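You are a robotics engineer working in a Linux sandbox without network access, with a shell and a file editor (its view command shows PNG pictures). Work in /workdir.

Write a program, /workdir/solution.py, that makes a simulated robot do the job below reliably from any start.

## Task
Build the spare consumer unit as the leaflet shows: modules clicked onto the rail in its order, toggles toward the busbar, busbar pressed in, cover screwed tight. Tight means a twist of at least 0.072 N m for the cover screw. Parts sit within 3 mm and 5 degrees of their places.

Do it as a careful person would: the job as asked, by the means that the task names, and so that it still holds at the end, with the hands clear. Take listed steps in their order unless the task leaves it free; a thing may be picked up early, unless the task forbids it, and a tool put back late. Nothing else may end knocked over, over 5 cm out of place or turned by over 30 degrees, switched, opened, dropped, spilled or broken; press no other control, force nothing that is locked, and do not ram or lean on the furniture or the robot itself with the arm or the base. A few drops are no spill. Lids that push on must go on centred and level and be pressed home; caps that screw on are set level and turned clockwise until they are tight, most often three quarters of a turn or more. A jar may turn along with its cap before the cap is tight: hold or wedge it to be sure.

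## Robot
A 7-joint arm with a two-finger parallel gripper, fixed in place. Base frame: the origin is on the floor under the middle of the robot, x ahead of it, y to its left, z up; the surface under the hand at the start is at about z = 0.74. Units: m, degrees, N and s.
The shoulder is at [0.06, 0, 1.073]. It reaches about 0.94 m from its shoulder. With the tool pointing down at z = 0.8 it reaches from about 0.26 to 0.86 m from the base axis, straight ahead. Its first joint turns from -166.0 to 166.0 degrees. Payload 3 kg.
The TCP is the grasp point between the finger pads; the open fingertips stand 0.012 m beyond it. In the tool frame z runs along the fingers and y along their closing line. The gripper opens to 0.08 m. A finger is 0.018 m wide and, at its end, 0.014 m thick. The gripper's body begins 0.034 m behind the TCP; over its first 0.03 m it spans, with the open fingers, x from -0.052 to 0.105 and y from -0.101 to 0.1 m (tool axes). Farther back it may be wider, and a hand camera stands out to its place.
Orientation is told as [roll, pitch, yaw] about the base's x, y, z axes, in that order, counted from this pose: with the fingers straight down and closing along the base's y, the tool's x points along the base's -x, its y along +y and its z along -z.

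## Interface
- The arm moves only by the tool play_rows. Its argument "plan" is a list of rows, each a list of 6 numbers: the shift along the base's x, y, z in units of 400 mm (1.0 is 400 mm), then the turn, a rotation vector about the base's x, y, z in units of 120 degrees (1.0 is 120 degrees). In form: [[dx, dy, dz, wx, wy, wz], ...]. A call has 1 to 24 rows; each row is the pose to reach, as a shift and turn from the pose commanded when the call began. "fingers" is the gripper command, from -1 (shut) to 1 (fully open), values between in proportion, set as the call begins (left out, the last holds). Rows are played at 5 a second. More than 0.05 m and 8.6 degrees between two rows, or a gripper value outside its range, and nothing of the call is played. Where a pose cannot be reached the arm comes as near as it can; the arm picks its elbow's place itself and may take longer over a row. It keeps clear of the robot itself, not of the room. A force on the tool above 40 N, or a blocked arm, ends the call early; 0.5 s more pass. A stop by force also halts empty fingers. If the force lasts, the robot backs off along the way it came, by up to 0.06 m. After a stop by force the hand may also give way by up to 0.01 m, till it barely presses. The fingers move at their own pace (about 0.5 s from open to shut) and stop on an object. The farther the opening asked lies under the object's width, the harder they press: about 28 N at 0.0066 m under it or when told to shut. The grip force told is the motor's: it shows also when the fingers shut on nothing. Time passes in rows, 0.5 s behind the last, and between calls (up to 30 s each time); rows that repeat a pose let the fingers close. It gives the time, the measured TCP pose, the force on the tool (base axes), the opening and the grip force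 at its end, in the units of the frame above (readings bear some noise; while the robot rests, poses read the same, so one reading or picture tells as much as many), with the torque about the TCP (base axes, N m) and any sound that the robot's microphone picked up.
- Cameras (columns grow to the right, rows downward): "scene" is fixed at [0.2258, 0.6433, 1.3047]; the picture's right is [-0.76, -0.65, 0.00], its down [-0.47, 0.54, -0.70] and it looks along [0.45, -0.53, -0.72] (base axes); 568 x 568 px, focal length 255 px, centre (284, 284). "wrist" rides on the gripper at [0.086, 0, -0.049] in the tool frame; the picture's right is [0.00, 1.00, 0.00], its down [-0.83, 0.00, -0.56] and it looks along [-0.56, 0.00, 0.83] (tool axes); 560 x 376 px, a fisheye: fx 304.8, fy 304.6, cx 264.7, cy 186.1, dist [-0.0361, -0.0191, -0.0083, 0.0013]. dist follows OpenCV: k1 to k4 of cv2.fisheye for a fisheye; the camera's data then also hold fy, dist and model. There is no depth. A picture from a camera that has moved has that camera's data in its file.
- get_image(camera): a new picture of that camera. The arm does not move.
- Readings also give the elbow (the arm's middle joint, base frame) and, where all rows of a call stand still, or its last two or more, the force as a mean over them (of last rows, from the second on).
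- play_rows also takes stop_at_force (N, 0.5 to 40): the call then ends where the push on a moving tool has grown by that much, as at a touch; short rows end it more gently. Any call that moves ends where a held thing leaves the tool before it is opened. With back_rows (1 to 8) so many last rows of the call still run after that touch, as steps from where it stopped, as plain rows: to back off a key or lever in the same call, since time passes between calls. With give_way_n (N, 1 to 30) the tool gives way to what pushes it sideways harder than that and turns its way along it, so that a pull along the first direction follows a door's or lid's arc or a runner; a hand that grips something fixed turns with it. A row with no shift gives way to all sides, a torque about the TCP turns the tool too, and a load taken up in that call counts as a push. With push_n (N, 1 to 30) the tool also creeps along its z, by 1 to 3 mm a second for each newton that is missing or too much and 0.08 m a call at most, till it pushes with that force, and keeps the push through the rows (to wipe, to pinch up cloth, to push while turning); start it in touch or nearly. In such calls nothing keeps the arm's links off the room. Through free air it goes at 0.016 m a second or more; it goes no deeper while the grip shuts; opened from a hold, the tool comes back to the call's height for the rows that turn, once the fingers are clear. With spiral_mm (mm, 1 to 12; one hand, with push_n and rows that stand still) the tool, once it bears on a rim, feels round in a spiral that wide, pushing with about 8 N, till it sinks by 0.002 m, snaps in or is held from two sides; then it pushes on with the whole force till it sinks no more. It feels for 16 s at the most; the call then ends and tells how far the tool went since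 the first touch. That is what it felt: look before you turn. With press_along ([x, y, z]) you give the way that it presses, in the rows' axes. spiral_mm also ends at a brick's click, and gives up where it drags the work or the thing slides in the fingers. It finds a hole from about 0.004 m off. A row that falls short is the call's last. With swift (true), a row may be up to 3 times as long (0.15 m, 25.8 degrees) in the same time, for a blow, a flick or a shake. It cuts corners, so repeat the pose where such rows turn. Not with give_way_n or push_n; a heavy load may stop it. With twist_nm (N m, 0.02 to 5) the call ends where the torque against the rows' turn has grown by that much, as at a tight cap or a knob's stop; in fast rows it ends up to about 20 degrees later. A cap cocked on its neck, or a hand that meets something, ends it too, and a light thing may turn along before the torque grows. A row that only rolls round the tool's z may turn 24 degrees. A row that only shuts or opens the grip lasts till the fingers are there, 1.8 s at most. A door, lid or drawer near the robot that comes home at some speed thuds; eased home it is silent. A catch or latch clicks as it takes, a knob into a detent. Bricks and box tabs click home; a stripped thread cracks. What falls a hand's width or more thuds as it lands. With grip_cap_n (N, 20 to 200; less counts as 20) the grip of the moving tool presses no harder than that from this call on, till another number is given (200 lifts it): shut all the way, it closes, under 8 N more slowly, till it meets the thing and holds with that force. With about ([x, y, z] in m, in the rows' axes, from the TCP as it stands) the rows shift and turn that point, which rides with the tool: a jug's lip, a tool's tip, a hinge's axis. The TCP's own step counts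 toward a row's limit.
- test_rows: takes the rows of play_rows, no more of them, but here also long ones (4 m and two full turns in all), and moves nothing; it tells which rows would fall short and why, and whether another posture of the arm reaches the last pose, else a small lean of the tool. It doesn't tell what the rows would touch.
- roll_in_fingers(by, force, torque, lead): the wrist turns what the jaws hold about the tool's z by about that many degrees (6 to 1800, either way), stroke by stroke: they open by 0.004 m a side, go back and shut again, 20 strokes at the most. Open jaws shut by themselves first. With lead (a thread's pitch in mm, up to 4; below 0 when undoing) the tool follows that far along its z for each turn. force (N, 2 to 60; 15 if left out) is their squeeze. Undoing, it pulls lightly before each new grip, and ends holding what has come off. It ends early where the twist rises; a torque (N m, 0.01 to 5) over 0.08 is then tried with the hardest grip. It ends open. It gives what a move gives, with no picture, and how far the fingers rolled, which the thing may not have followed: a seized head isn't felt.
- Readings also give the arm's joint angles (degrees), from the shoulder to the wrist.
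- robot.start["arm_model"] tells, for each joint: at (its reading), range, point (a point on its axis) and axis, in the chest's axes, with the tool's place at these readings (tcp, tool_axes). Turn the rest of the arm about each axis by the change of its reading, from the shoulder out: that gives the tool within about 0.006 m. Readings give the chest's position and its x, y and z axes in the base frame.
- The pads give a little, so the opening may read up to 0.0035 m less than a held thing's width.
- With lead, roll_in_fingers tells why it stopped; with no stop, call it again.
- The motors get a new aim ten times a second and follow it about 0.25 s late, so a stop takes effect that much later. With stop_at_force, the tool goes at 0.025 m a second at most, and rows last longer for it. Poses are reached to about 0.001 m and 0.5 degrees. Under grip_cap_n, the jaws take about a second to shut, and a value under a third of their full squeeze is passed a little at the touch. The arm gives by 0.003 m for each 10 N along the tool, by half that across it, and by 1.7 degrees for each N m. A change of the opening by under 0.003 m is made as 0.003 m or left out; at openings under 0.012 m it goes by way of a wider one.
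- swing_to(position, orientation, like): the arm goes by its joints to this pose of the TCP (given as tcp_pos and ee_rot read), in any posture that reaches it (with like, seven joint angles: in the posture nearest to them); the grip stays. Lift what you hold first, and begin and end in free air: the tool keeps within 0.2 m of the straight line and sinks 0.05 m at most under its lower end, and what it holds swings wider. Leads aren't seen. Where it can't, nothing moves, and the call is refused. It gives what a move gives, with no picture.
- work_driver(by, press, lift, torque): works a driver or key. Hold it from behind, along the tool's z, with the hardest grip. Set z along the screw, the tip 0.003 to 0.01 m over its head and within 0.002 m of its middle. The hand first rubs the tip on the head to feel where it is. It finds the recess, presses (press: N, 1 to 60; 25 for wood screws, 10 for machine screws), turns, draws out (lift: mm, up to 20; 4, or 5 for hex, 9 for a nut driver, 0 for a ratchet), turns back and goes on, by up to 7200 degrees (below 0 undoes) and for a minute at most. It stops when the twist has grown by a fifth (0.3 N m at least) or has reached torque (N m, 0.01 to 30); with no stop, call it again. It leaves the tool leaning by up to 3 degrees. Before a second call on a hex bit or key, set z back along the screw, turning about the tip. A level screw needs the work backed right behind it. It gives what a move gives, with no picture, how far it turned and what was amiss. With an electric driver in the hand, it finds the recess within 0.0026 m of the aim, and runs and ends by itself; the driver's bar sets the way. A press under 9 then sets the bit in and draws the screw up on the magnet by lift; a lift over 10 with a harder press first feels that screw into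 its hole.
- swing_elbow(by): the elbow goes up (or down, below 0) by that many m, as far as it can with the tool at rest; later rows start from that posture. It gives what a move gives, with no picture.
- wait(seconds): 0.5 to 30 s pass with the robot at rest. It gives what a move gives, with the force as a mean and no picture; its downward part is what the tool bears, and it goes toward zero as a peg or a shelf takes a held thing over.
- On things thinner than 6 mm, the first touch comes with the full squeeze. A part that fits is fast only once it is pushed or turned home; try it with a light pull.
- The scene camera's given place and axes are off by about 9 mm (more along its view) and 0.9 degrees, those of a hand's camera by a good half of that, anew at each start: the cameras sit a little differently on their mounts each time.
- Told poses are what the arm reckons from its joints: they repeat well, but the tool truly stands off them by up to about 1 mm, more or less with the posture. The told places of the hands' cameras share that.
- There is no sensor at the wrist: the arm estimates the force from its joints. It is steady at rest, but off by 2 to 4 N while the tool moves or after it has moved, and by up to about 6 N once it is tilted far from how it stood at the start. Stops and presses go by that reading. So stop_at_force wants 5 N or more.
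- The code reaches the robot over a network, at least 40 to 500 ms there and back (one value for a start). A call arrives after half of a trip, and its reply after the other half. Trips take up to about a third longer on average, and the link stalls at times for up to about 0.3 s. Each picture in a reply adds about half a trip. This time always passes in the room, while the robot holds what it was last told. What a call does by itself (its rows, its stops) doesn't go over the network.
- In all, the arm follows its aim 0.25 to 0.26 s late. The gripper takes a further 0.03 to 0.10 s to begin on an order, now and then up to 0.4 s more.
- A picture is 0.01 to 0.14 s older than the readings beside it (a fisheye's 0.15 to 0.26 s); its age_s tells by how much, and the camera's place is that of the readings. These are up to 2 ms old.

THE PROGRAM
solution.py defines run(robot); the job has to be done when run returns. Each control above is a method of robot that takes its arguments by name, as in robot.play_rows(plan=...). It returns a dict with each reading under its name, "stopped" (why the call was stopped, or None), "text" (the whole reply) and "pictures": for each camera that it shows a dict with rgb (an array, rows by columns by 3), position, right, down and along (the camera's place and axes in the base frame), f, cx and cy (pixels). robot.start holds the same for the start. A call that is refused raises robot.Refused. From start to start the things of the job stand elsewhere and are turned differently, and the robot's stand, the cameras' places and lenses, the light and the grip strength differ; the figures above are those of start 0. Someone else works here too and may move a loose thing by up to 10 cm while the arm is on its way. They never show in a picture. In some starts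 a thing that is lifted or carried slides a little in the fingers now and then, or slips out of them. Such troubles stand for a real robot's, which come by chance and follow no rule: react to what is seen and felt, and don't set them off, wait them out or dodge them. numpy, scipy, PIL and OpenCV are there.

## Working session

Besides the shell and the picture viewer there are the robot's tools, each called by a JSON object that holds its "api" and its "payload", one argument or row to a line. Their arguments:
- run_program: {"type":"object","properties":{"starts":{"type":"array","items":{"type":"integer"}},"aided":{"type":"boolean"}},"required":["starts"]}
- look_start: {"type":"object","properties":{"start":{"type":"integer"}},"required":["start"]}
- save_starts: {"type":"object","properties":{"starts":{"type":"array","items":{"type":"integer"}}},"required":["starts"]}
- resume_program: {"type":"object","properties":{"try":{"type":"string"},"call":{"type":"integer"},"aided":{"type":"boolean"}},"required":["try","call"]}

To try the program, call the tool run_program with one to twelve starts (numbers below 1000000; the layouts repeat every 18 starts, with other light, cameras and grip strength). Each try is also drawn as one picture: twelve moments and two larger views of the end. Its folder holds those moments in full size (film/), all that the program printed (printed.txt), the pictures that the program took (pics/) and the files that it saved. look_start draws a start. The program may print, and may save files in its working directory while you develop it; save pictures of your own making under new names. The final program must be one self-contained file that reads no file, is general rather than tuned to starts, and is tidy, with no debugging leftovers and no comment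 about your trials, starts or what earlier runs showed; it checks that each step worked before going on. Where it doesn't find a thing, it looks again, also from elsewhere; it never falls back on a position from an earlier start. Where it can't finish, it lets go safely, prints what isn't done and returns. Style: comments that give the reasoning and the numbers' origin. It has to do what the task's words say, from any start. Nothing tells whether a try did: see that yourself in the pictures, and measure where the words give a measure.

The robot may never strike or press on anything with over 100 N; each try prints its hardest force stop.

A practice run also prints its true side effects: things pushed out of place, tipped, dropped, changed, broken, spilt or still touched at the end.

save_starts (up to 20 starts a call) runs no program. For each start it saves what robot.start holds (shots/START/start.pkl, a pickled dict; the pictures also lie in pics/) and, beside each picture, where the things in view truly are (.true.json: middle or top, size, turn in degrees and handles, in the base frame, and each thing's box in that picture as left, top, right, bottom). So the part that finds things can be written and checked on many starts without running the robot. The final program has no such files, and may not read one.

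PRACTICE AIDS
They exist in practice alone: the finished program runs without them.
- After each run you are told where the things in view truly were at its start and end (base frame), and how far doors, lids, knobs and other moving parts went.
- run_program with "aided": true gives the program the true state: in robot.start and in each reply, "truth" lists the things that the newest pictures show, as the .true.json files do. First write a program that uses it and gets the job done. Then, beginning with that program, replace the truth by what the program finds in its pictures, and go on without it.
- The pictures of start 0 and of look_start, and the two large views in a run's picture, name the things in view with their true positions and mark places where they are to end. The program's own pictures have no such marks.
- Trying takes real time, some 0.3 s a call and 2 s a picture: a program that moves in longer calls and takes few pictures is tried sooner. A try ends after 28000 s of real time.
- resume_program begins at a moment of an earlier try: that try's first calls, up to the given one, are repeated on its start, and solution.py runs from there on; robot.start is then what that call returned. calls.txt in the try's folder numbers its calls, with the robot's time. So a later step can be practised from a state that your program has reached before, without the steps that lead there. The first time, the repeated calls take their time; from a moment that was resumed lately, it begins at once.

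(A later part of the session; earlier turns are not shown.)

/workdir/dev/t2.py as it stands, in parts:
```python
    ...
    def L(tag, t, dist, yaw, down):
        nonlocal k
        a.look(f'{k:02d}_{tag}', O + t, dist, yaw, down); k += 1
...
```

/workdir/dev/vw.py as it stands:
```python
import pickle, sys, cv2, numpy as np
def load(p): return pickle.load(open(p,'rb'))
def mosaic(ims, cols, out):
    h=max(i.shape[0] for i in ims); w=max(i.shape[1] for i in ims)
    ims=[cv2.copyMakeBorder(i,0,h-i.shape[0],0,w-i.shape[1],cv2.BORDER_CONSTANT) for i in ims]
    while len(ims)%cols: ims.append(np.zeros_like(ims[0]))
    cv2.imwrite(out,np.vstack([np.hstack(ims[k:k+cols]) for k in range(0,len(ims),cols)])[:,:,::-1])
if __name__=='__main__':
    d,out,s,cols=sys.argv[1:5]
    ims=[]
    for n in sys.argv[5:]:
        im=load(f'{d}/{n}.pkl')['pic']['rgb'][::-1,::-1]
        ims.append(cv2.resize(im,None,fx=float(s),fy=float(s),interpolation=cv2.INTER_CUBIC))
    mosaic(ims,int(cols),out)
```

View /tmp/a.png

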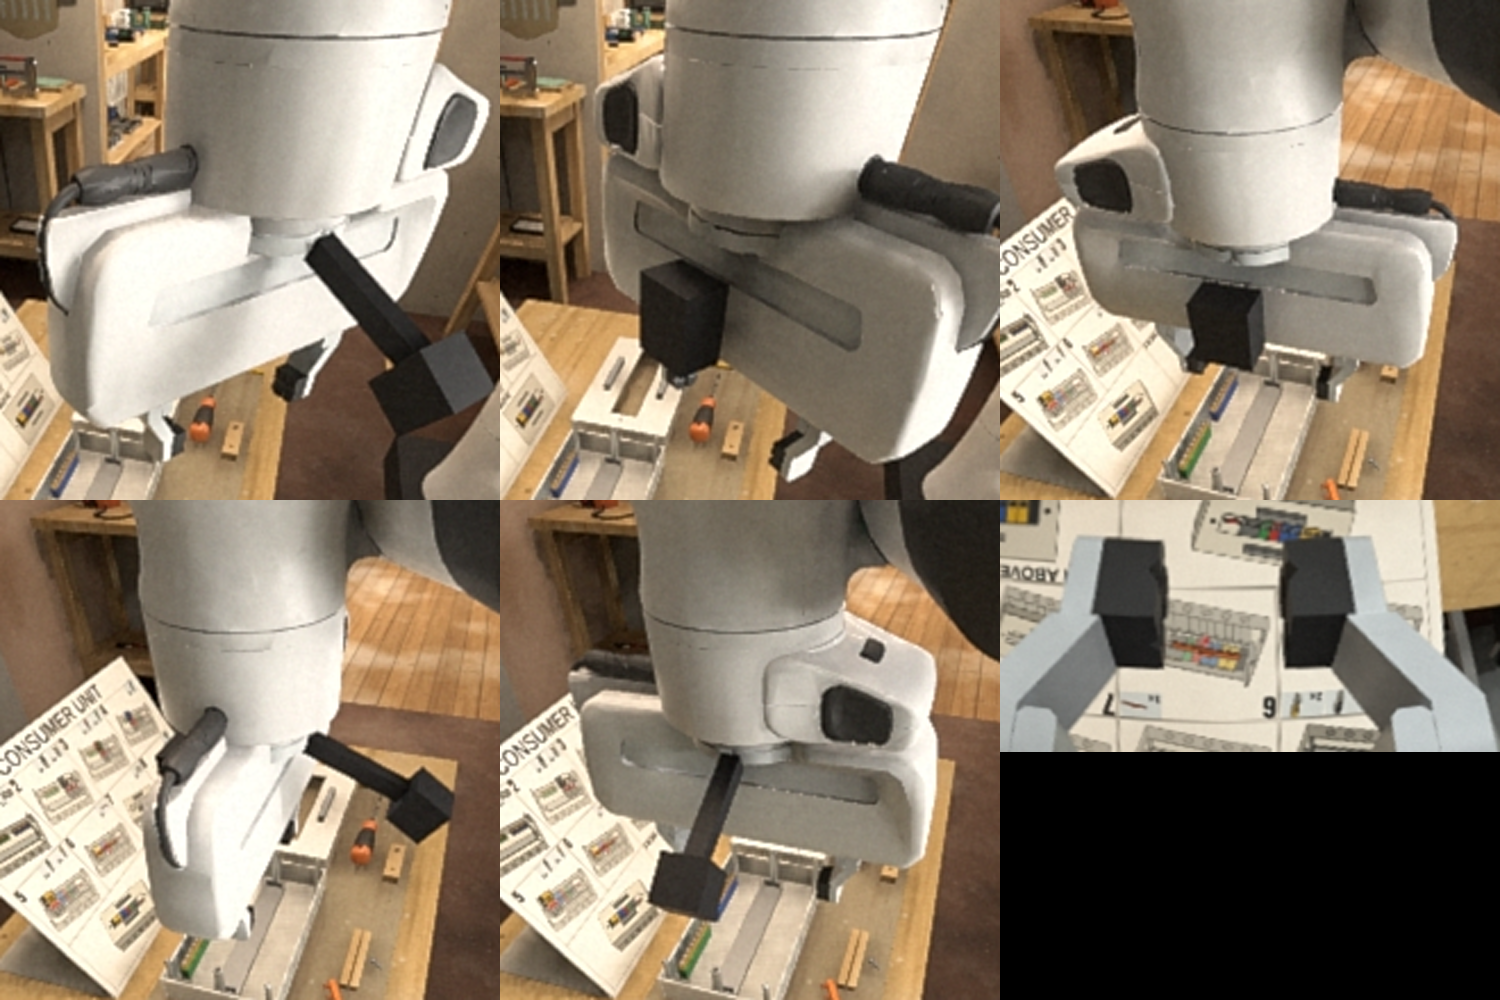

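View /tmp/b.png

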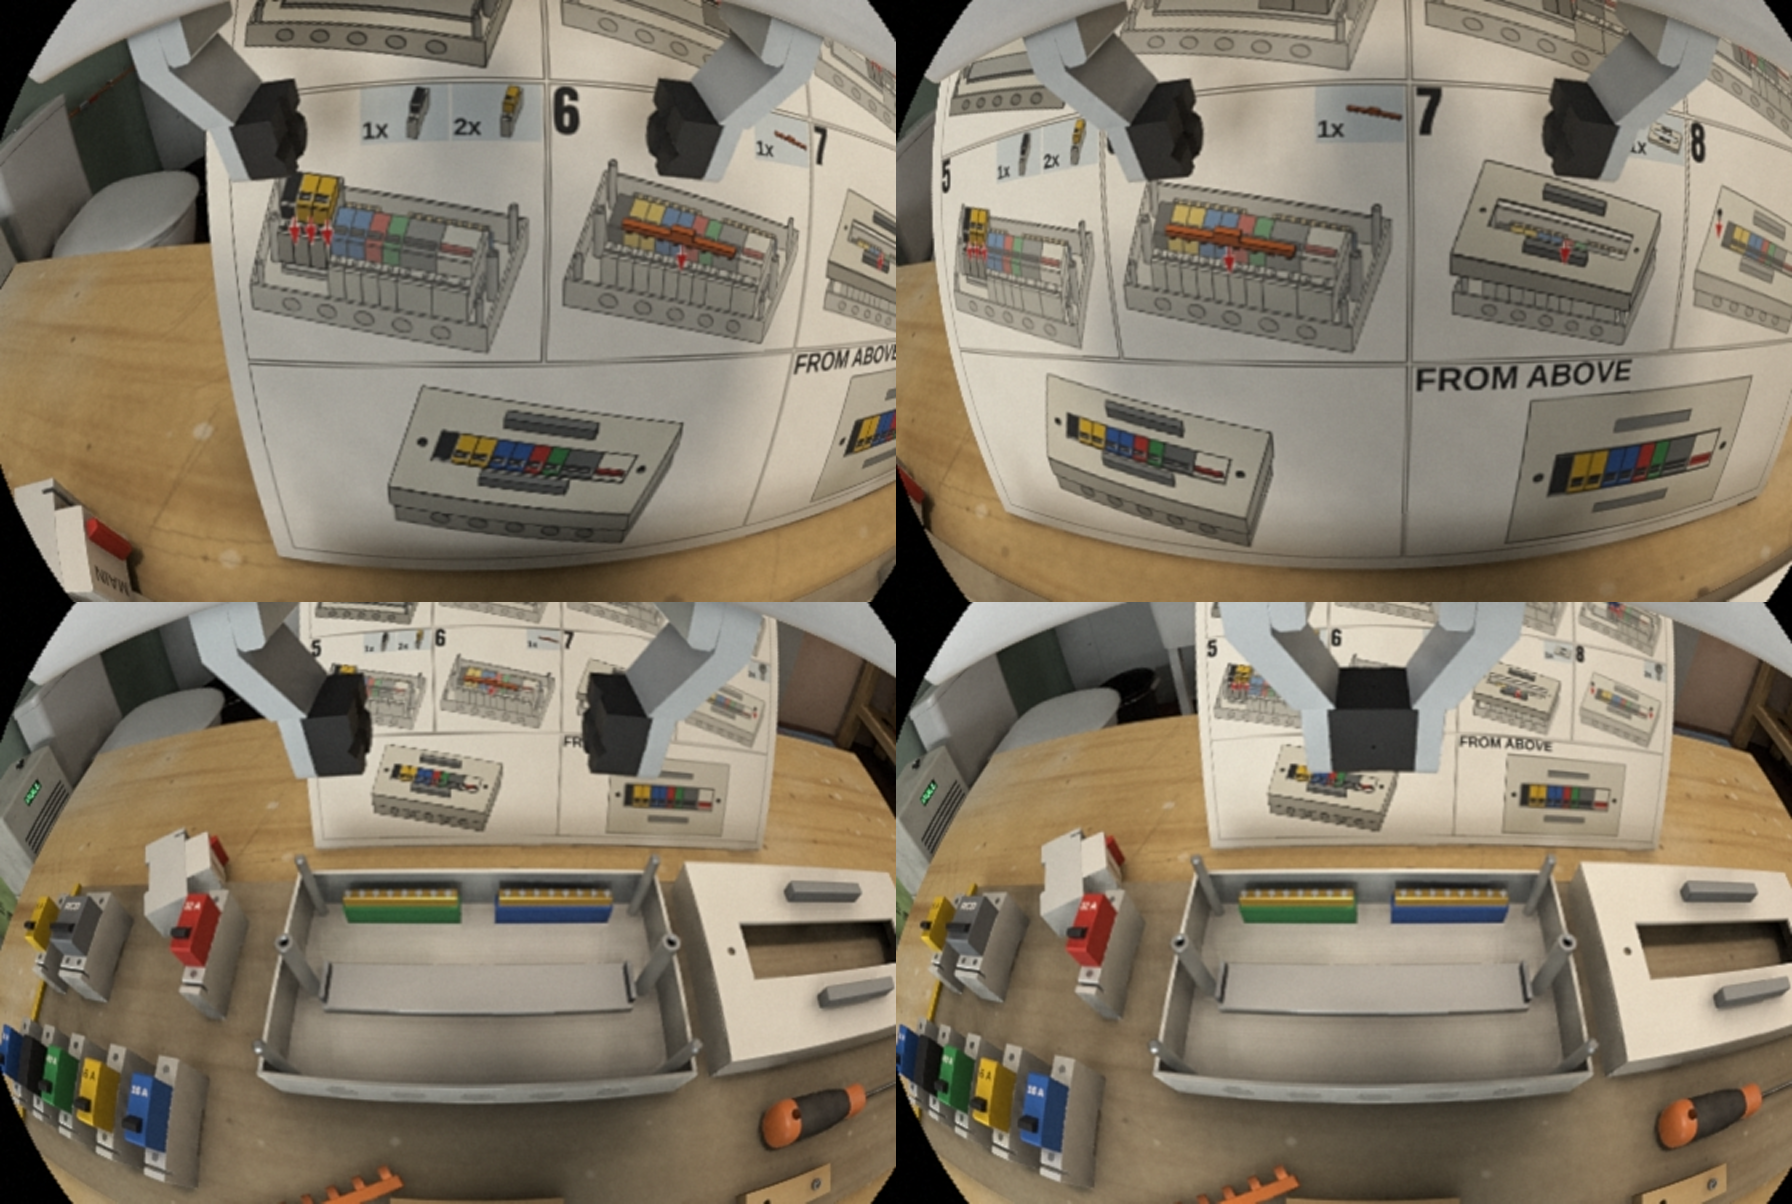

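```bash
cd /workdir && cat > dev/geo.py <<'EOF'
"""dev: parametric bundle adjustment, to measure the parts"""
import numpy as np, cv2, pickle, glob, sys
from scipy.spatial.transform import Rotation as Rot
sys.path.insert(0,'/workdir/dev')
from vw import mosaic
def T(R=np.eye(3), p=(0,0,0)):
    M=np.eye(4); M[:3,:3]=R; M[:3,3]=p; return M
def se(x): return T(Rot.from_rotvec(x[3:6]).as_matrix(), x[:3])
def rz(a): return Rot.from_euler('z', a, degrees=True).as_matrix()
def ry(a): return Rot.from_euler('y', a, degrees=True).as_matrix()
def rx(a): return Rot.from_euler('x', a, degrees=True).as_matrix()
def ap(M,P): return P@M[:3,:3].T+M[:3,3]
inv=np.linalg.inv
R0=np.diag([-1.,1,-1])
class View:
    def __init__(s,path):
        d=pickle.load(open(path,'rb')); s.d=d; p=s.pic=d['pic']; s.name=path.split('/')[-1][:-4]
        R=Rot.from_matrix(np.array([p['right'],p['down'],p['along']]).T).as_matrix()
        s.told=T(R,p['position']); s.tool=T(Rot.from_euler('xyz',d['rot'],degrees=True).as_matrix()@R0,d['tcp'])
        s.rgb=p['rgb']; f=cv2.GaussianBlur(s.rgb.astype(np.float32),(0,0),0.7)
        s.gx=cv2.Sobel(f,cv2.CV_32F,1,0,ksize=3)/8; s.gy=cv2.Sobel(f,cv2.CV_32F,0,1,ksize=3)/8
        s.width=d.get('width',0.08)
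    def px(s,C,off=(0,0,0)):
        p=s.pic; r=np.hypot(C[:,0],C[:,1])+1e-12; t=np.arctan2(r,C[:,2]); k=p['dist']; t2=t*t
        td=t*(1+t2*(k[0]+t2*(k[1]+t2*(k[2]+t2*k[3]))))/r*(1+off[2])
        return np.stack([p['f']*td*C[:,0]+p['cx']+off[0]*1000,p['fy']*td*C[:,1]+p['cy']+off[1]*1000],1), t
class Shape:
    def __init__(s,boxes=(),cyls=(),rings=()):
        s.b=np.array([b[:6] for b in boxes],float).reshape(-1,3,2)/1000; s.col=np.array([b[6] if len(b)>6 else 0 for b in boxes]+[c[5] if len(c)>5 else 0 for c in cyls]+[-1])
        s.b.sort(axis=2)
        s.c=np.array([c[:5] for c in cyls],float).reshape(-1,5)/1000; s.r=np.array(rings,float).reshape(-1,4)/1000
    def inside(s,P):
        a=((P[:,None]>=s.b[:,:,0])&(P[:,None]<=s.b[:,:,1])).all(2)
        c=(np.hypot(P[:,None,0]-s.c[:,0],P[:,None,1]-s.c[:,1])<=s.c[:,2])&(P[:,None,2]>=s.c[:,3])&(P[:,None,2]<=s.c[:,4])
        a=np.hstack([a,c,np.ones((len(P),1),bool)]); return s.col[a.argmax(1)]
    def hit(s,o,D):
        D=np.where(abs(D)<1e-12,1e-12,D); t=np.full(len(D),np.inf)
        if len(s.b):
            a=(s.b[None,:,:,0]-o)/D[:,None]; b=(s.b[None,:,:,1]-o)/D[:,None]
            n=np.minimum(a,b).max(2); f=np.maximum(a,b).min(2); t=np.where((n<f)&(n>0),n,np.inf).min(1)
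        for x,y,r,z0,z1 in s.c:
            e=o[:2]-[x,y]; A=(D[:,:2]**2).sum(1); B=D[:,:2]@e; q=B*B-A*(e@e-r*r); sq=np.sqrt(np.maximum(q,0))
            a=(z0-o[2])/D[:,2]; b=(z1-o[2])/D[:,2]
            n=np.maximum((-B-sq)/A,np.minimum(a,b)); f=np.minimum((-B+sq)/A,np.maximum(a,b))
            t=np.minimum(t,np.where((q>0)&(n<f)&(n>0),n,np.inf))
        return t
    def samples(s,eye,ref,step):
        P=[];Tn=[];A=[];B=[];I=np.eye(3)
        for b,br in zip(s.b,ref.b):
            for k in range(3):
                n=max(1,int((br[k,1]-br[k,0])/step)); f=(np.arange(n)+.5)/n; i,j=(k+1)%3,(k+2)%3
                for u in (0,1):
                    for v in (0,1):
                        p=np.zeros((n,3)); p[:,k]=b[k,0]+f*(b[k,1]-b[k,0]); p[:,i]=b[i,u]; p[:,j]=b[j,v]
                        P.append(p); Tn.append(np.tile(I[k],(n,1))); A.append(np.tile(I[i],(n,1))); B.append(np.tile(I[j],(n,1)))
        circ=[(c[0],c[1],c[2],z,cr[2]) for c,cr in zip(s.c,ref.c) for z in c[3:5]]
        nb=None
        for k,(x,y,r,z,rr) in enumerate(circ+[(*c,cr[2]) for c,cr in zip(s.r,ref.r)]):
            if k==len(circ): nb=sum(map(len,P))
            n=max(12,int(6.28*rr/step)); a=np.arange(n)*2*np.pi/n; e=np.stack([np.cos(a),np.sin(a),0*a],1)
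            P.append(e*r+[x,y,z]); Tn.append(np.cross(I[2],e)); A.append(e); B.append(np.tile(I[2],(n,1)))
        if nb is None: nb=sum(map(len,P))
        for c,cr in zip(s.c,ref.c):
            e=eye[:2]-c[:2]; a0=np.arctan2(e[1],e[0]); da=np.arccos(min(1,c[2]/np.linalg.norm(e))); n=max(1,int((cr[4]-cr[3])/step)); f=(np.arange(n)+.5)/n
            for a in (a0+da,a0-da):
                e=np.array([np.cos(a),np.sin(a),0]); p=np.tile(e*c[2]*1.005+[c[0],c[1],0],(n,1)); p[:,2]=c[3]+f*(c[4]-c[3]); P.append(p); Tn.append(np.tile(I[2],(n,1)))
        P=np.vstack(P);Tn=np.vstack(Tn)
        if ref is not s: return P,Tn
        A=np.vstack(A)[:nb];B=np.vstack(B)[:nb]
        q=np.stack([s.inside(P[:nb]+1e-4*(u*A+v*B)) for u,v in ((1,1),(1,-1),(-1,-1),(-1,1))],1); air=(q<0).sum(1); qs=np.sort(q,1)
        ok=np.ones(len(P),bool); ok[:nb]=(air==3)|(air==1)|((air==2)&(qs[:,2]!=qs[:,3]))
        return P,Tn,ok
def fingers(w):
    h=w*500
    return Shape([(-10,10,s*(h-1.5),s*(h+15),-10,13) for s in (1,-1)]+[(-12,12,s*(h+4),s*(h+32),-40,-8) for s in (1,-1)]+[(-32,32,-102,102,-100,-34)])
def match(v,uv,n,reach,thr=1.5):
    o=np.arange(-reach-.5,reach+.51,.5); X=(uv[:,None]+o[None,:,None]*n[:,None]).astype(np.float32)
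    gx=cv2.remap(v.gx,X,None,cv2.INTER_CUBIC); gy=cv2.remap(v.gy,X,None,cv2.INTER_CUBIC)
    g=np.sqrt(((gx*n[:,None,:1]+gy*n[:,None,1:])**2).mean(2)); gt=np.sqrt(((gy*n[:,None,:1]-gx*n[:,None,1:])**2).mean(2))
    c=g[:,1:-1]; pk=(c>=g[:,:-2])&(c>g[:,2:])&(c>thr)&(gt[:,1:-1]<0.6*c)
    sc=np.where(pk,np.sqrt(c)*np.exp(-(o[1:-1]/reach)**2*1.5),0); k=sc.argmax(1); i=np.arange(len(k))
    a,b,d=g[i,k],g[i,k+1],g[i,k+2]; off=o[k+1]+.25*(a-d)/np.minimum(a-2*b+d,-1e-6)
    return off,np.where(sc[i,k]>0,np.minimum(b/8,1),0)
class World:
    """objs: name->(shapefn(params), pose); params in mm"""
    def __init__(s,par,objs): s.par=dict(par); s.objs={k:list(v) for k,v in objs.items()}; s.he=np.zeros(6); s.off=np.zeros(3); s.dv={}
    def cam(s,v,he=None): return v.told@se(s.he if he is None else he)@se(s.dv.get(v.name,np.zeros(6)))
    def vis(s,v,name,step):
        fn,M=s.objs[name]; M=v.tool@M if name.startswith('tool') else M
        sh=fn(s.par); C=s.cam(v); eye=ap(inv(M),C[None,:3,3])[0]; P,Tn,ok=sh.samples(eye,sh,step); W=ap(M,P)
        uv,t=v.px(ap(inv(C),W),s.off); H,Wd=v.rgb.shape[:2]
        ok&=(t<0.95)&(uv[:,0]>4)&(uv[:,0]<Wd-5)&(uv[:,1]>4)&(uv[:,1]<H-5)
        idx=np.where(ok)[0]; D=W[idx]-C[:3,3]; L=np.linalg.norm(D,axis=1); D/=L[:,None]; good=np.ones(len(idx),bool)
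        occ=[(f(s.par),m) for k,(f,m) in s.objs.items() if not k.startswith('tool')]+[(fingers(v.width),v.tool)] if not name.startswith('tool') else [(sh,M)]
        for sh2,M2 in occ:
            Mi=inv(M2); good&=sh2.hit(ap(Mi,C[None,:3,3])[0],D@Mi[:3,:3].T)>L-0.0004
        return sh,eye,idx[good],P,Tn,M
    def fit(s,views,names,free=(),he=False,poses=(),reach=(6,4,3,2,2),step=0.003,dof=range(6),lens=False,dv=False,verbose=True):
        for rc in reach:
            keys=[('p',k) for k in free]+[('h',i) for i in range(6) if he]+[('l',i) for i in range(3) if lens]+[('o',n,i) for n in poses for i in (dof[n] if isinstance(dof,dict) else dof)]+[('v',v.name,i) for v in views for i in range(6) if dv]
            Js=[];rs=[];ws=[]
            for v in views:
                for name in names:
                    sh,eye,idx,P,Tn,M=s.vis(v,name,step)
                    if len(idx)<5: continue
                    Ci=inv(s.cam(v)); pr=lambda P,M=M,Ci=Ci,off=s.off: v.px(ap(Ci@M,P),off)[0]
                    P=P[idx]; uv=pr(P); t=pr(P+1e-4*Tn[idx])-uv; t/=np.linalg.norm(t,axis=1)[:,None]+1e-12; n=t[:,::-1]*[1,-1]
                    off,w=match(v,uv,n,rc); J=np.zeros((len(idx),len(keys)))
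                    for j,k in enumerate(keys):
                        e=np.zeros(6)
                        if k[0]=='p':
                            q=dict(s.par); q[k[1]]+=0.01; s2=s.objs[name][0](q)
                            if np.array_equal(s2.b,sh.b) and np.array_equal(s2.c,sh.c) and np.array_equal(s2.r,sh.r): continue
                            u2=pr(s2.samples(eye,sh,step)[0][idx])
                        elif k[0]=='h': e[k[1]]=1e-5; u2=pr(P,Ci=inv(s.cam(v,s.he+e)))
                        elif k[0]=='l': e[k[1]]=1e-5; u2=pr(P,off=s.off+e[:3])
                        elif k[0]=='v' and k[1]==v.name: e[k[2]]=1e-5; u2=pr(P,Ci=inv(s.cam(v)@se(e)))
                        elif k[0]=='o' and k[1]==name: e[k[2]]=1e-5; u2=pr(P,M=T(se(e)[:3,:3]@M[:3,:3],M[:3,3]+e[:3]))
                        else: continue
                        J[:,j]=((u2-uv)*n).sum(1)/1e-5
                    Js.append(J[w>0]);rs.append(off[w>0]);ws.append(w[w>0])
            J=np.vstack(Js);r=np.concatenate(rs);w=np.concatenate(ws); x=np.zeros(len(keys))
            pri=np.array([1/(0.0003 if k[2]<3 else 0.001)**2 if k[0]=='v' else 1/0.003**2 if k[0]=='p' else 1/0.02**2 for k in keys])
            x0=np.array([s.dv.get(k[1],np.zeros(6))[k[2]] if k[0]=='v' else 0 for k in keys])
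            for it in range(8):
                e=r-J@x; ww=w/(1+(e/max(.4,rc/(2+it)))**2); H=J.T@(J*ww[:,None])+np.diag(pri); x=np.linalg.solve(H,J.T@(ww*r)-pri*x0)
            dp={n:np.zeros(6) for n in poses}
            for k,d in zip(keys,x):
                if k[0]=='p': s.par[k[1]]+=d*1000
                elif k[0]=='h': s.he[k[1]]+=d
                elif k[0]=='l': s.off[k[1]]+=d
                elif k[0]=='v': s.dv.setdefault(k[1],np.zeros(6))[k[2]]+=d
                else: dp[k[1]][k[2]]=d
            for n,e in dp.items(): M=s.objs[n][1]; s.objs[n][1]=T(se(e)[:3,:3]@M[:3,:3],M[:3,3]+e[:3])
        if verbose:
            print('n',len(r),'med',np.median(abs(e:=r-J@x)).round(3),{k:round(float(s.par[k]),2) for k in free})
            if he: print(' he',(s.he[:3]*1000).round(2),np.degrees(s.he[3:]).round(2),'lens',(s.off*1000).round(2))
            for n in poses: M=s.objs[n][1]; print(' ',n,M[:3,3].round(4),Rot.from_matrix(M[:3,:3]).as_euler('xyz',degrees=True).round(2))
    def draw(s,v,names,sc=2,crop=False,step=0.002,pad=15):
        im=cv2.resize(v.rgb,None,fx=sc,fy=sc,interpolation=cv2.INTER_CUBIC); U=[]
        for name in names:
            sh,eye,idx,P,Tn,M=s.vis(v,name,step); uv=v.px(ap(inv(s.cam(v))@M,P[idx]),s.off)[0]; U.append(uv)
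            for u in (uv+.5)*sc-.5: cv2.circle(im,(int(u[0]*16),int(u[1]*16)),12,(255,0,255),-1,cv2.LINE_AA,4)
        if crop and len(U:=np.vstack(U)):
            a=np.maximum(U.min(0)-pad,0)*sc; b=(U.max(0)+pad)*sc; im=im[int(a[1]):int(b[1]),int(a[0]):int(b[0])]
        return im[::-1,::-1]
    def ortho(s,v,M,x,y,res=0.0002):
        X,Y=np.meshgrid(np.arange(*x,res),np.arange(*y,res)[::-1]); P=np.stack([X.ravel(),Y.ravel(),0*X.ravel()],1)
        uv=v.px(ap(inv(s.cam(v))@M,P),s.off)[0].reshape(*X.shape,2).astype(np.float32); return cv2.remap(v.rgb,uv,None,cv2.INTER_CUBIC)
EOF
cat > dev/g1.py <<'EOF'
from geo import *
D='/workdir/runs/003_start10/'
V=[View(p) for p in sorted(glob.glob(D+'[0-9]*.pkl'))]
def base(p):
    a,b,h,t,f=p['a'],p['b'],p['h'],p['t'],p['f']
    B=[(-a,a,-b,b,0,f),(-a,-a+t,-b,b,0,h),(a-t,a,-b,b,0,h),(-a,a,-b,-b+t,0,h),(-a,a,b-t,b,0,h)]
    B+=[(p['ru']-p['rw'],p['ru']+p['rw'],-p['rl'],p['rl'],f,p['rh'],1)]
    B+=[(p['ru']-p['sw'],p['ru']+p['sw'],s*p['s0'],s*p['s1'],p['rh'],p['sh'],2) for s in (1,-1)]
    B+=[(p['t0'],p['t1'],s*p['tv0'],s*p['tv1'],f,p['th'],3) for s in (1,-1)]
    B+=[(p['b0'],p['b1'],s*p['bv0'],s*p['bv1'],p['th'],p['bh'],4) for s in (1,-1)]
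    C=[(p['pu'],s*p['pv'],p['pr'],f,p['ph']) for s in (1,-1)]+[(s*p['cu'],q*p['cv'],p['cr'],f,p['ch']) for s in (1,-1) for q in (1,-1)]
    return Shape(B,C,[(p['pu'],s*p['pv'],p['hr'],p['ph']) for s in (1,-1)])
par=dict(a=75,b=128,h=30,t=2.5,f=3,ru=0,rw=17.5,rl=103,rh=10.5,sw=15,s0=100,s1=103,sh=20,t0=55,t1=67,tv0=10,tv1=85,th=15,b0=57,b1=65,bv0=12,bv1=83,bh=23,pu=0,pv=112,pr=5,ph=69,cu=68,cv=120,cr=3.5,ch=55,hr=2.2)
if __name__=='__main__':
    W=World(par,{'base':(base,T(p=(0.598,0.2,0.752)))})
    mosaic([W.draw(V[i],['base'],1.6) for i in (0,1,4,8)],2,'/tmp/a.png')
EOF
cd dev; python3 g1.py
```

```text
(no output)
```

View /tmp/a.png

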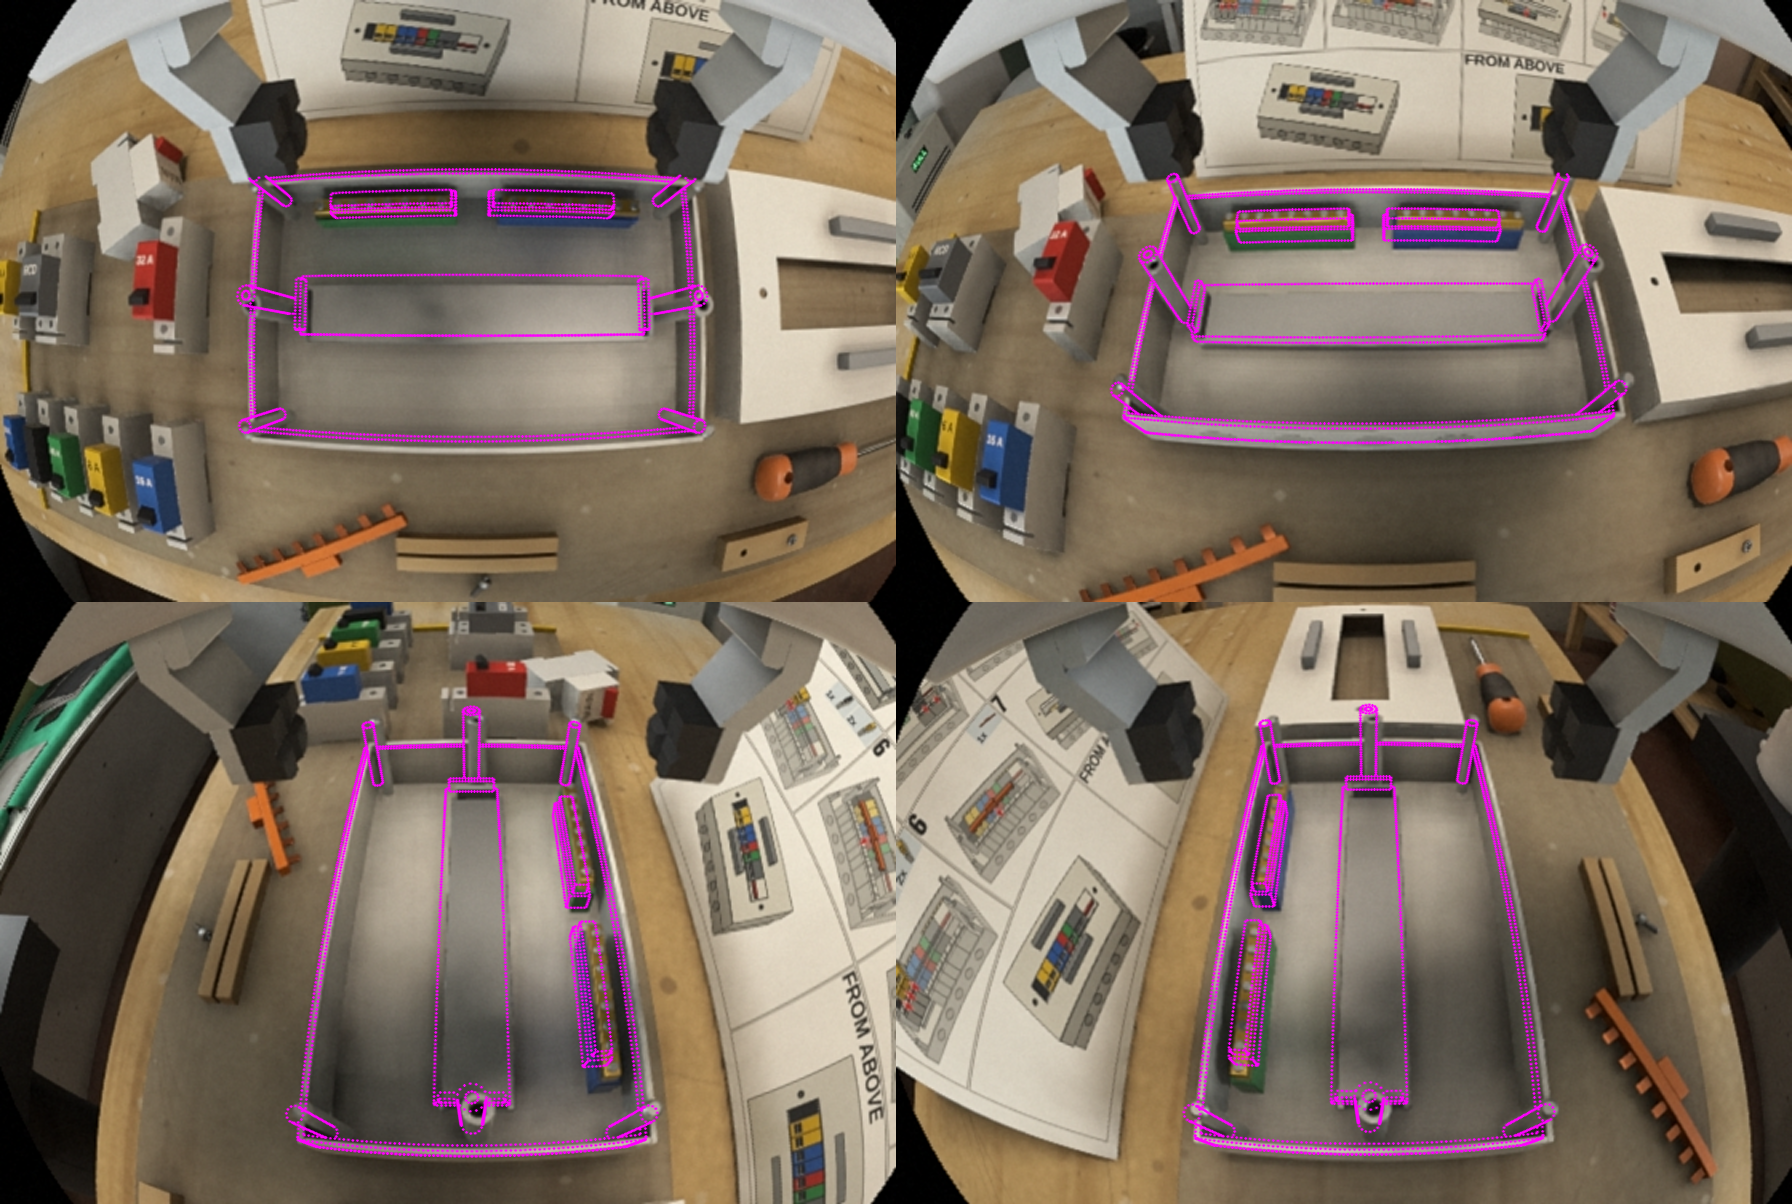

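```bash
cd /workdir/dev && cat > g2.py <<'EOF'
from g1 import *
import time
par.update(tv0=12,tv1=98,bv0=14,bv1=96)
W=World(par,{'base':(base,T(p=(0.598,0.2,0.752)))})
t=time.time()
B=V[:13]
W.fit(B,['base'],he=True,reach=(12,10,8,6,5,4,3),step=0.005)
free=[k for k in par if k not in ('a','b','f')]
W.fit(B,['base'],free=free,he=True,poses=['base'],dof=(0,1,2,5),reach=(5,4,3,2,2,1.5),step=0.004)
W.fit(B,['base'],free=free+['a','b','f'],he=True,poses=['base'],dof=(0,1,2,5),reach=(2,1.5),step=0.003,dv=True)
print(time.time()-t); print(np.round([np.r_[W.dv[v.name][:3]*1000,np.degrees(W.dv[v.name][3:])] for v in B],2))
pickle.dump((W.par,W.he,W.dv,W.objs['base'][1]),open('/tmp/g2.pkl','wb'))
mosaic([W.draw(V[i],['base'],2.6,crop=True) for i in (6,12)],1,'/tmp/a.png')
EOF
python3 g2.py
```

```text
n 10082 med 0.987 {}
 he [2.87 0.43 5.86] [-0.38 -0.02 -0.09] lens [0. 0. 0.]
n 11645 med 0.256 {'h': 40.09, 't': 3.07, 'ru': 0.01, 'rw': 16.64, 'rl': 103.25, 'rh': 9.64, 'sw': 13.94, 's0': 102.03, 's1': 102.05, 'sh': 20.01, 't0': 54.12, 't1': 66.25, 'tv0': 12.21, 'tv1': 95.55, 'th': 22.62, 'b0': 56.29, 'b1': 64.02, 'bv0': 14.04, 'bv1': 93.56, 'bh': 30.44, 'pu': -0.06, 'pv': 112.98, 'pr': 5.94, 'ph': 67.17, 'cu': 68.79, 'cv': 122.65, 'cr': 3.34, 'ch': 58.17, 'hr': 2.69}
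 he [ 0.56  3.66 -2.86] [-0.36  0.52  0.17] lens [0. 0. 0.]
  base [0.5982 0.2001 0.7537] [ 0.    0.   -0.11]
n 15008 med 0.205 {'h': 39.4, 't': 3.09, 'ru': -0.01, 'rw': 16.6, 'rl': 102.88, 'rh': 9.12, 'sw': 13.92, 's0': 102.03, 's1': 102.05, 'sh': 19.67, 't0': 54.14, 't1': 66.24, 'tv0': 12.22, 'tv1': 95.47, 'th': 21.82, 'b0': 56.25, 'b1': 64.05, 'bv0': 14.17, 'bv1': 93.27, 'bh': 29.46, 'pu': -0.04, 'pv': 112.85, 'pr': 5.92, 'ph': 66.54, 'cu': 68.7, 'cv': 122.83, 'cr': 3.39, 'ch': 57.07, 'hr': 2.69, 'a': 74.94, 'b': 127.89, 'f': 1.99}
 he [ 0.62  3.92 -2.5 ] [-0.3   0.49  0.15] lens [0. 0. 0.]
  base [0.5982 0.2    0.7543] [ 0.    0.   -0.11]
9.54475450515747
[[ 0.02  0.02  0.14  0.01 -0.01  0.03]
 [ 0.07  0.25  0.03 -0.01  0.01 -0.01]
 [ 0.1   0.13 -0.19  0.02  0.02 -0.02]
 [ 0.04 -0.03 -0.06  0.02 -0.    0.01]
 [-0.   -0.1  -0.06  0.02  0.01 -0.02]
 [ 0.05 -0.02  0.    0.01  0.01  0.02]
 [-0.17 -0.22 -0.06 -0.01 -0.05  0.01]
 [-0.03  0.03  0.07 -0.01 -0.01 -0.01]
 [ 0.02 -0.01 -0.04 -0.03  0.02 -0.01]
 [ 0.16  0.03 -0.04 -0.02  0.02  0.02]
 [ 0.06 -0.01 -0.01  0.01  0.01  0.03]
 [-0.28 -0.06  0.1   0.   -0.05 -0.02]
 [-0.03 -0.01  0.13 -0.02  0.01 -0.02]]
```

View /tmp/a.png

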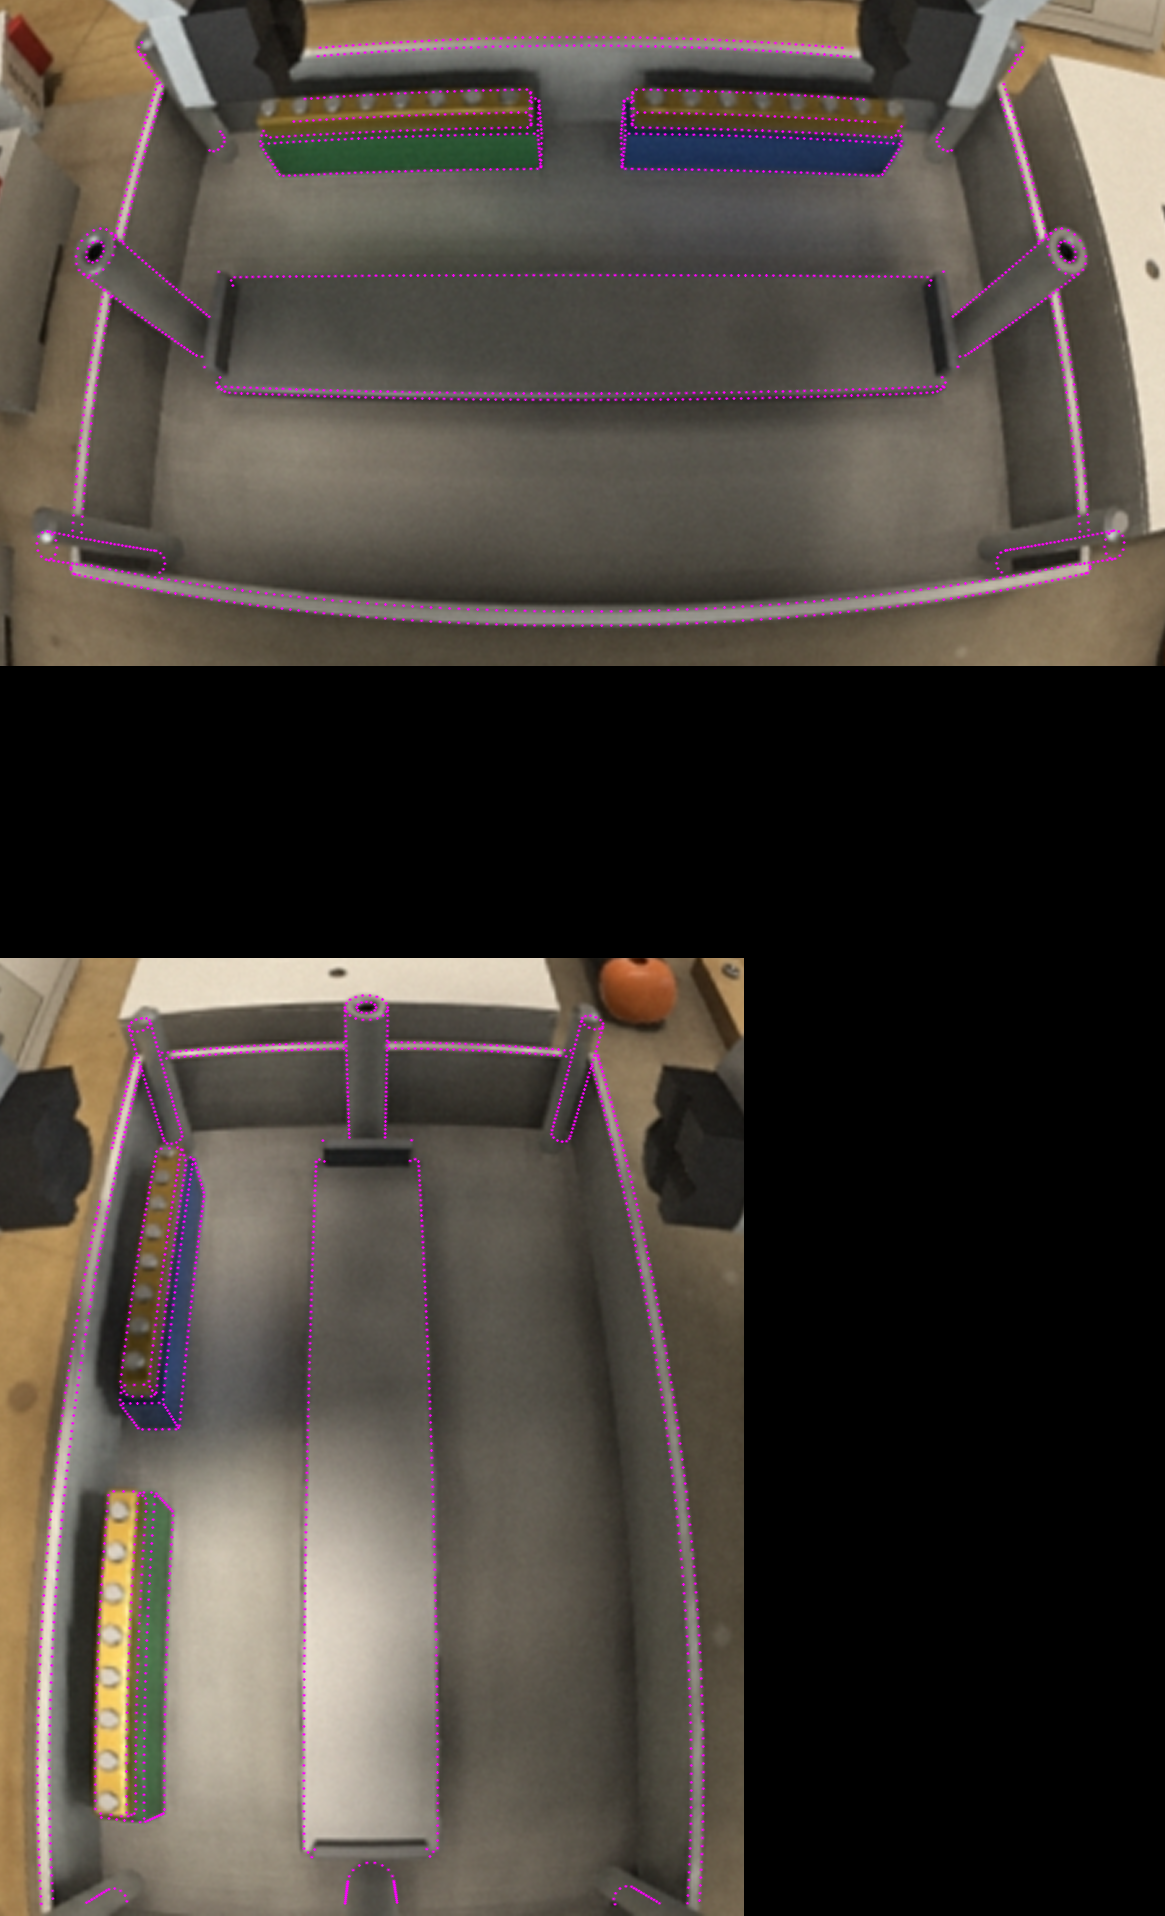

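```bash
cd /workdir/dev && cat > g3.py <<'EOF'
from g1 import *
par,he,dv,M=pickle.load(open('/tmp/g2.pkl','rb'))
for k in ('h','f','rh','sh','th','bh','ph','ch'): par[k]+=2.3
M[2,3]=0.752
par.update(cu=64,cv=121,cr=4,ch=60,s0=100,s1=104)
W=World(par,{'base':(base,M)}); W.he=he; W.dv=dv
B=V[:13]
W.fit(B,['base'],free=['cu','cv','ch','cr'],reach=(7,5,4,3),step=0.003)
W.fit(B,['base'],free=list(par),he=True,poses=['base'],dof=(0,1,5),reach=(3,2,2,1.5),step=0.003,dv=True)
def mod(w,tog=True):
    def f(p):
        h=p['mw%d'%w]; L=p['ml']; H=p['mh']
        B=[(-L,-p['nw'],-h,h,0,p['nh']),(p['nw'],L,-h,h,0,p['nh']),(-L,L,-h,h,p['nh'],p['sz']),(-L,p['su0'],-h,h,p['sz'],H),(p['su1'],L,-h,h,p['sz'],H),(-p['nl'],p['nl'],-h,h,H,p['nt'],1)]
        if tog: B.append((p['g0'],p['g1'],-p['gw%d'%w],p['gw%d'%w],p['nt'],p['gt'],2))
        return Shape(B)
    return f
mp=dict(mw1=8.8,mw2=17.8,ml=42,mh=48,nw=17.5,nh=5,sz=38,su0=-38,su1=-35,nl=22.5,nt=68,g0=-17,g1=-9,gw1=6,gw2=15,gt=75)
W.par.update(mp)
for n,x,y,w in [('red',.613,.39,1),('saf',.613,.53,2),('y2',.613,.59,1),('b1',.483,.395,1),('y1',.483,.445,1),('g',.483,.495,1),('k',.483,.54,1),('b2',.483,.585,1)]:
    W.objs[n]=[mod(w,n!='k'),T(p=(x,y,.752))]
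for s in (1,-1):
    Rm=rz(-8+90)@rx(90*s); W.objs['main']=[mod(2),T(Rm,np.array([.692,.45,.77])-Rm@[0,0,.038])]
    W.fit(V[19:23],['main'],poses=['main'],reach=(5,3,2),dof=(0,1,5))
Rm=rz(-8+90)@rx(90); W.objs['main']=[mod(2),T(Rm,np.array([.692,.45,.77])-Rm@[0,0,.038])]
names=['red','saf','y2','b1','y1','g','k','b2']
W.fit(V[13:23],names,free=list(mp),reach=(5,4,3,2),step=0.003)
W.fit(V[13:23],names,free=list(mp),reach=(2,2,1.5),step=0.002,dv=True)
pickle.dump((W.par,W.he,W.dv,{k:v[1] for k,v in W.objs.items()}),open('/tmp/g3.pkl','wb'))
mosaic([W.draw(V[18],['b1'],4,crop=True),W.draw(V[20],['main'],4,crop=True)],2,'/tmp/a.png')
EOF
python3 g3.py
```

```text
n 18101 med 0.244 {'cu': 63.84, 'cv': 116.81, 'ch': 67.87, 'cr': 3.88}
n 17353 med 0.198 {'a': 75.09, 'b': 128.13, 'h': 39.72, 't': 3.09, 'f': 2.13, 'ru': -0.01, 'rw': 16.62, 'rl': 103.09, 'rh': 9.47, 'sw': 13.76, 's0': 99.64, 's1': 103.04, 'sh': 19.2, 't0': 54.27, 't1': 66.4, 'tv0': 12.25, 'tv1': 95.69, 'th': 22.01, 'b0': 56.38, 'b1': 64.23, 'bv0': 14.24, 'bv1': 93.5, 'bh': 29.58, 'pu': -0.06, 'pv': 113.07, 'pr': 5.93, 'ph': 66.87, 'cu': 63.97, 'cv': 117.05, 'cr': 3.89, 'ch': 65.86, 'hr': 2.68}
 he [ 0.64  3.15 -1.09] [-0.31  0.49  0.17] lens [0. 0. 0.]
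  base [0.5983 0.2    0.752 ] [ 0.    0.   -0.13]
n 171 med 0.88 {}
  main [0.6535 0.4551 0.77  ] [90.    0.   81.64]
n 249 med 1.143 {}
  main [0.7293 0.4449 0.77  ] [-90.     0.    82.36]
n 10279 med 0.491 {'mw1': 8.72, 'mw2': 17.72, 'ml': 41.55, 'mh': 43.12, 'nw': 17.86, 'nh': 4.28, 'sz': 43.56, 'su0': -36.46, 'su1': -36.43, 'nl': 21.92, 'nt': 66.61, 'g0': -14.64, 'g1': -10.56, 'gw1': 5.99, 'gw2': 15.04, 'gt': 74.13}
n 14777 med 0.278 {'mw1': 8.68, 'mw2': 17.75, 'ml': 41.85, 'mh': 43.09, 'nw': 17.8, 'nh': 4.02, 'sz': 42.86, 'su0': -36.47, 'su1': -36.44, 'nl': 22.27, 'nt': 66.52, 'g0': -15.13, 'g1': -10.99, 'gw1': 5.88, 'gw2': 15.06, 'gt': 74.47}
```

View /tmp/a.png

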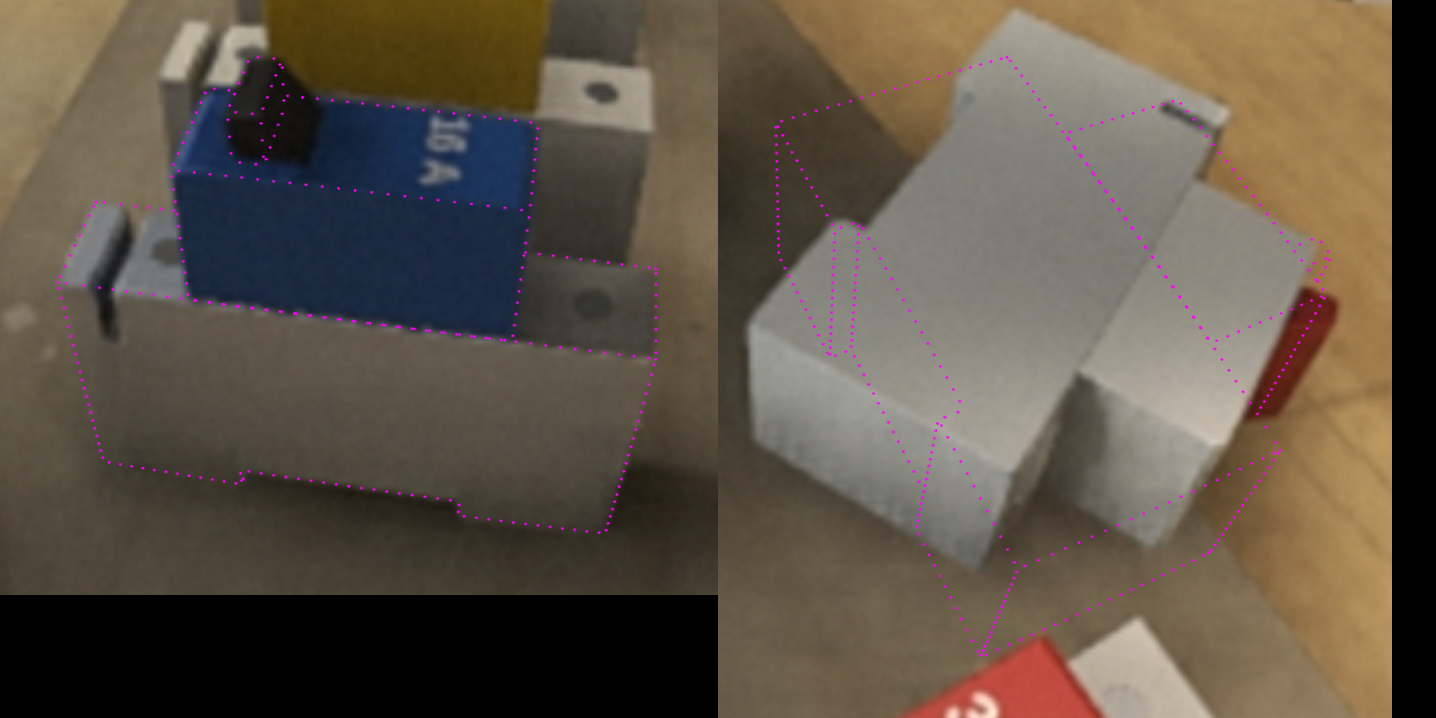

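```bash
cd /workdir/dev && cat > g4.py <<'EOF'
from g1 import *
par,he,dv,Ms=pickle.load(open('/tmp/g3.pkl','rb'))
W=World(par,{}); W.he=he; W.dv=dv
def grid(im,x,y,res,st):
    im=im.copy()
    for a in np.arange(np.ceil(x[0]/st)*st,x[1],st):
        c=int((a-x[0])/res); im[:8,c]=255; cv2.putText(im,f'{a*1000:.0f}',(c-8,20),0,.35,(255,255,255))
    for a in np.arange(np.ceil(y[0]/st)*st,y[1],st):
        c=int((y[1]-a)/res)-1; im[c,:8]=255; cv2.putText(im,f'{a*1000:.0f}',(10,c+4),0,.35,(255,255,255))
    return im
def O(v,M,x,y,res,st=.01): return grid(W.ortho(V[v],M,x,y,res),x,y,res,st)
if __name__=='__main__':
    a=O(23,T(rz(-62),(.439,.307,.7585)),(-.08,.08),(-.022,.022),.000125)
    b=O(30,T(rz(-90),(.483,-.095,.766)),(-.11,.11),(-.075,.025),.000172)
    c=np.hstack([O(v,T(rz(148),(.42,.199,.755)),(-.016,.016),(-.016,.016),.000075,.005) for v in (27,28,29)])
    cv2.imwrite('/tmp/a.png',np.vstack([i[:,:1278] for i in (a,b,c)])[:,:,::-1])
EOF
python3 g4.py
```

```text
(no output)
```

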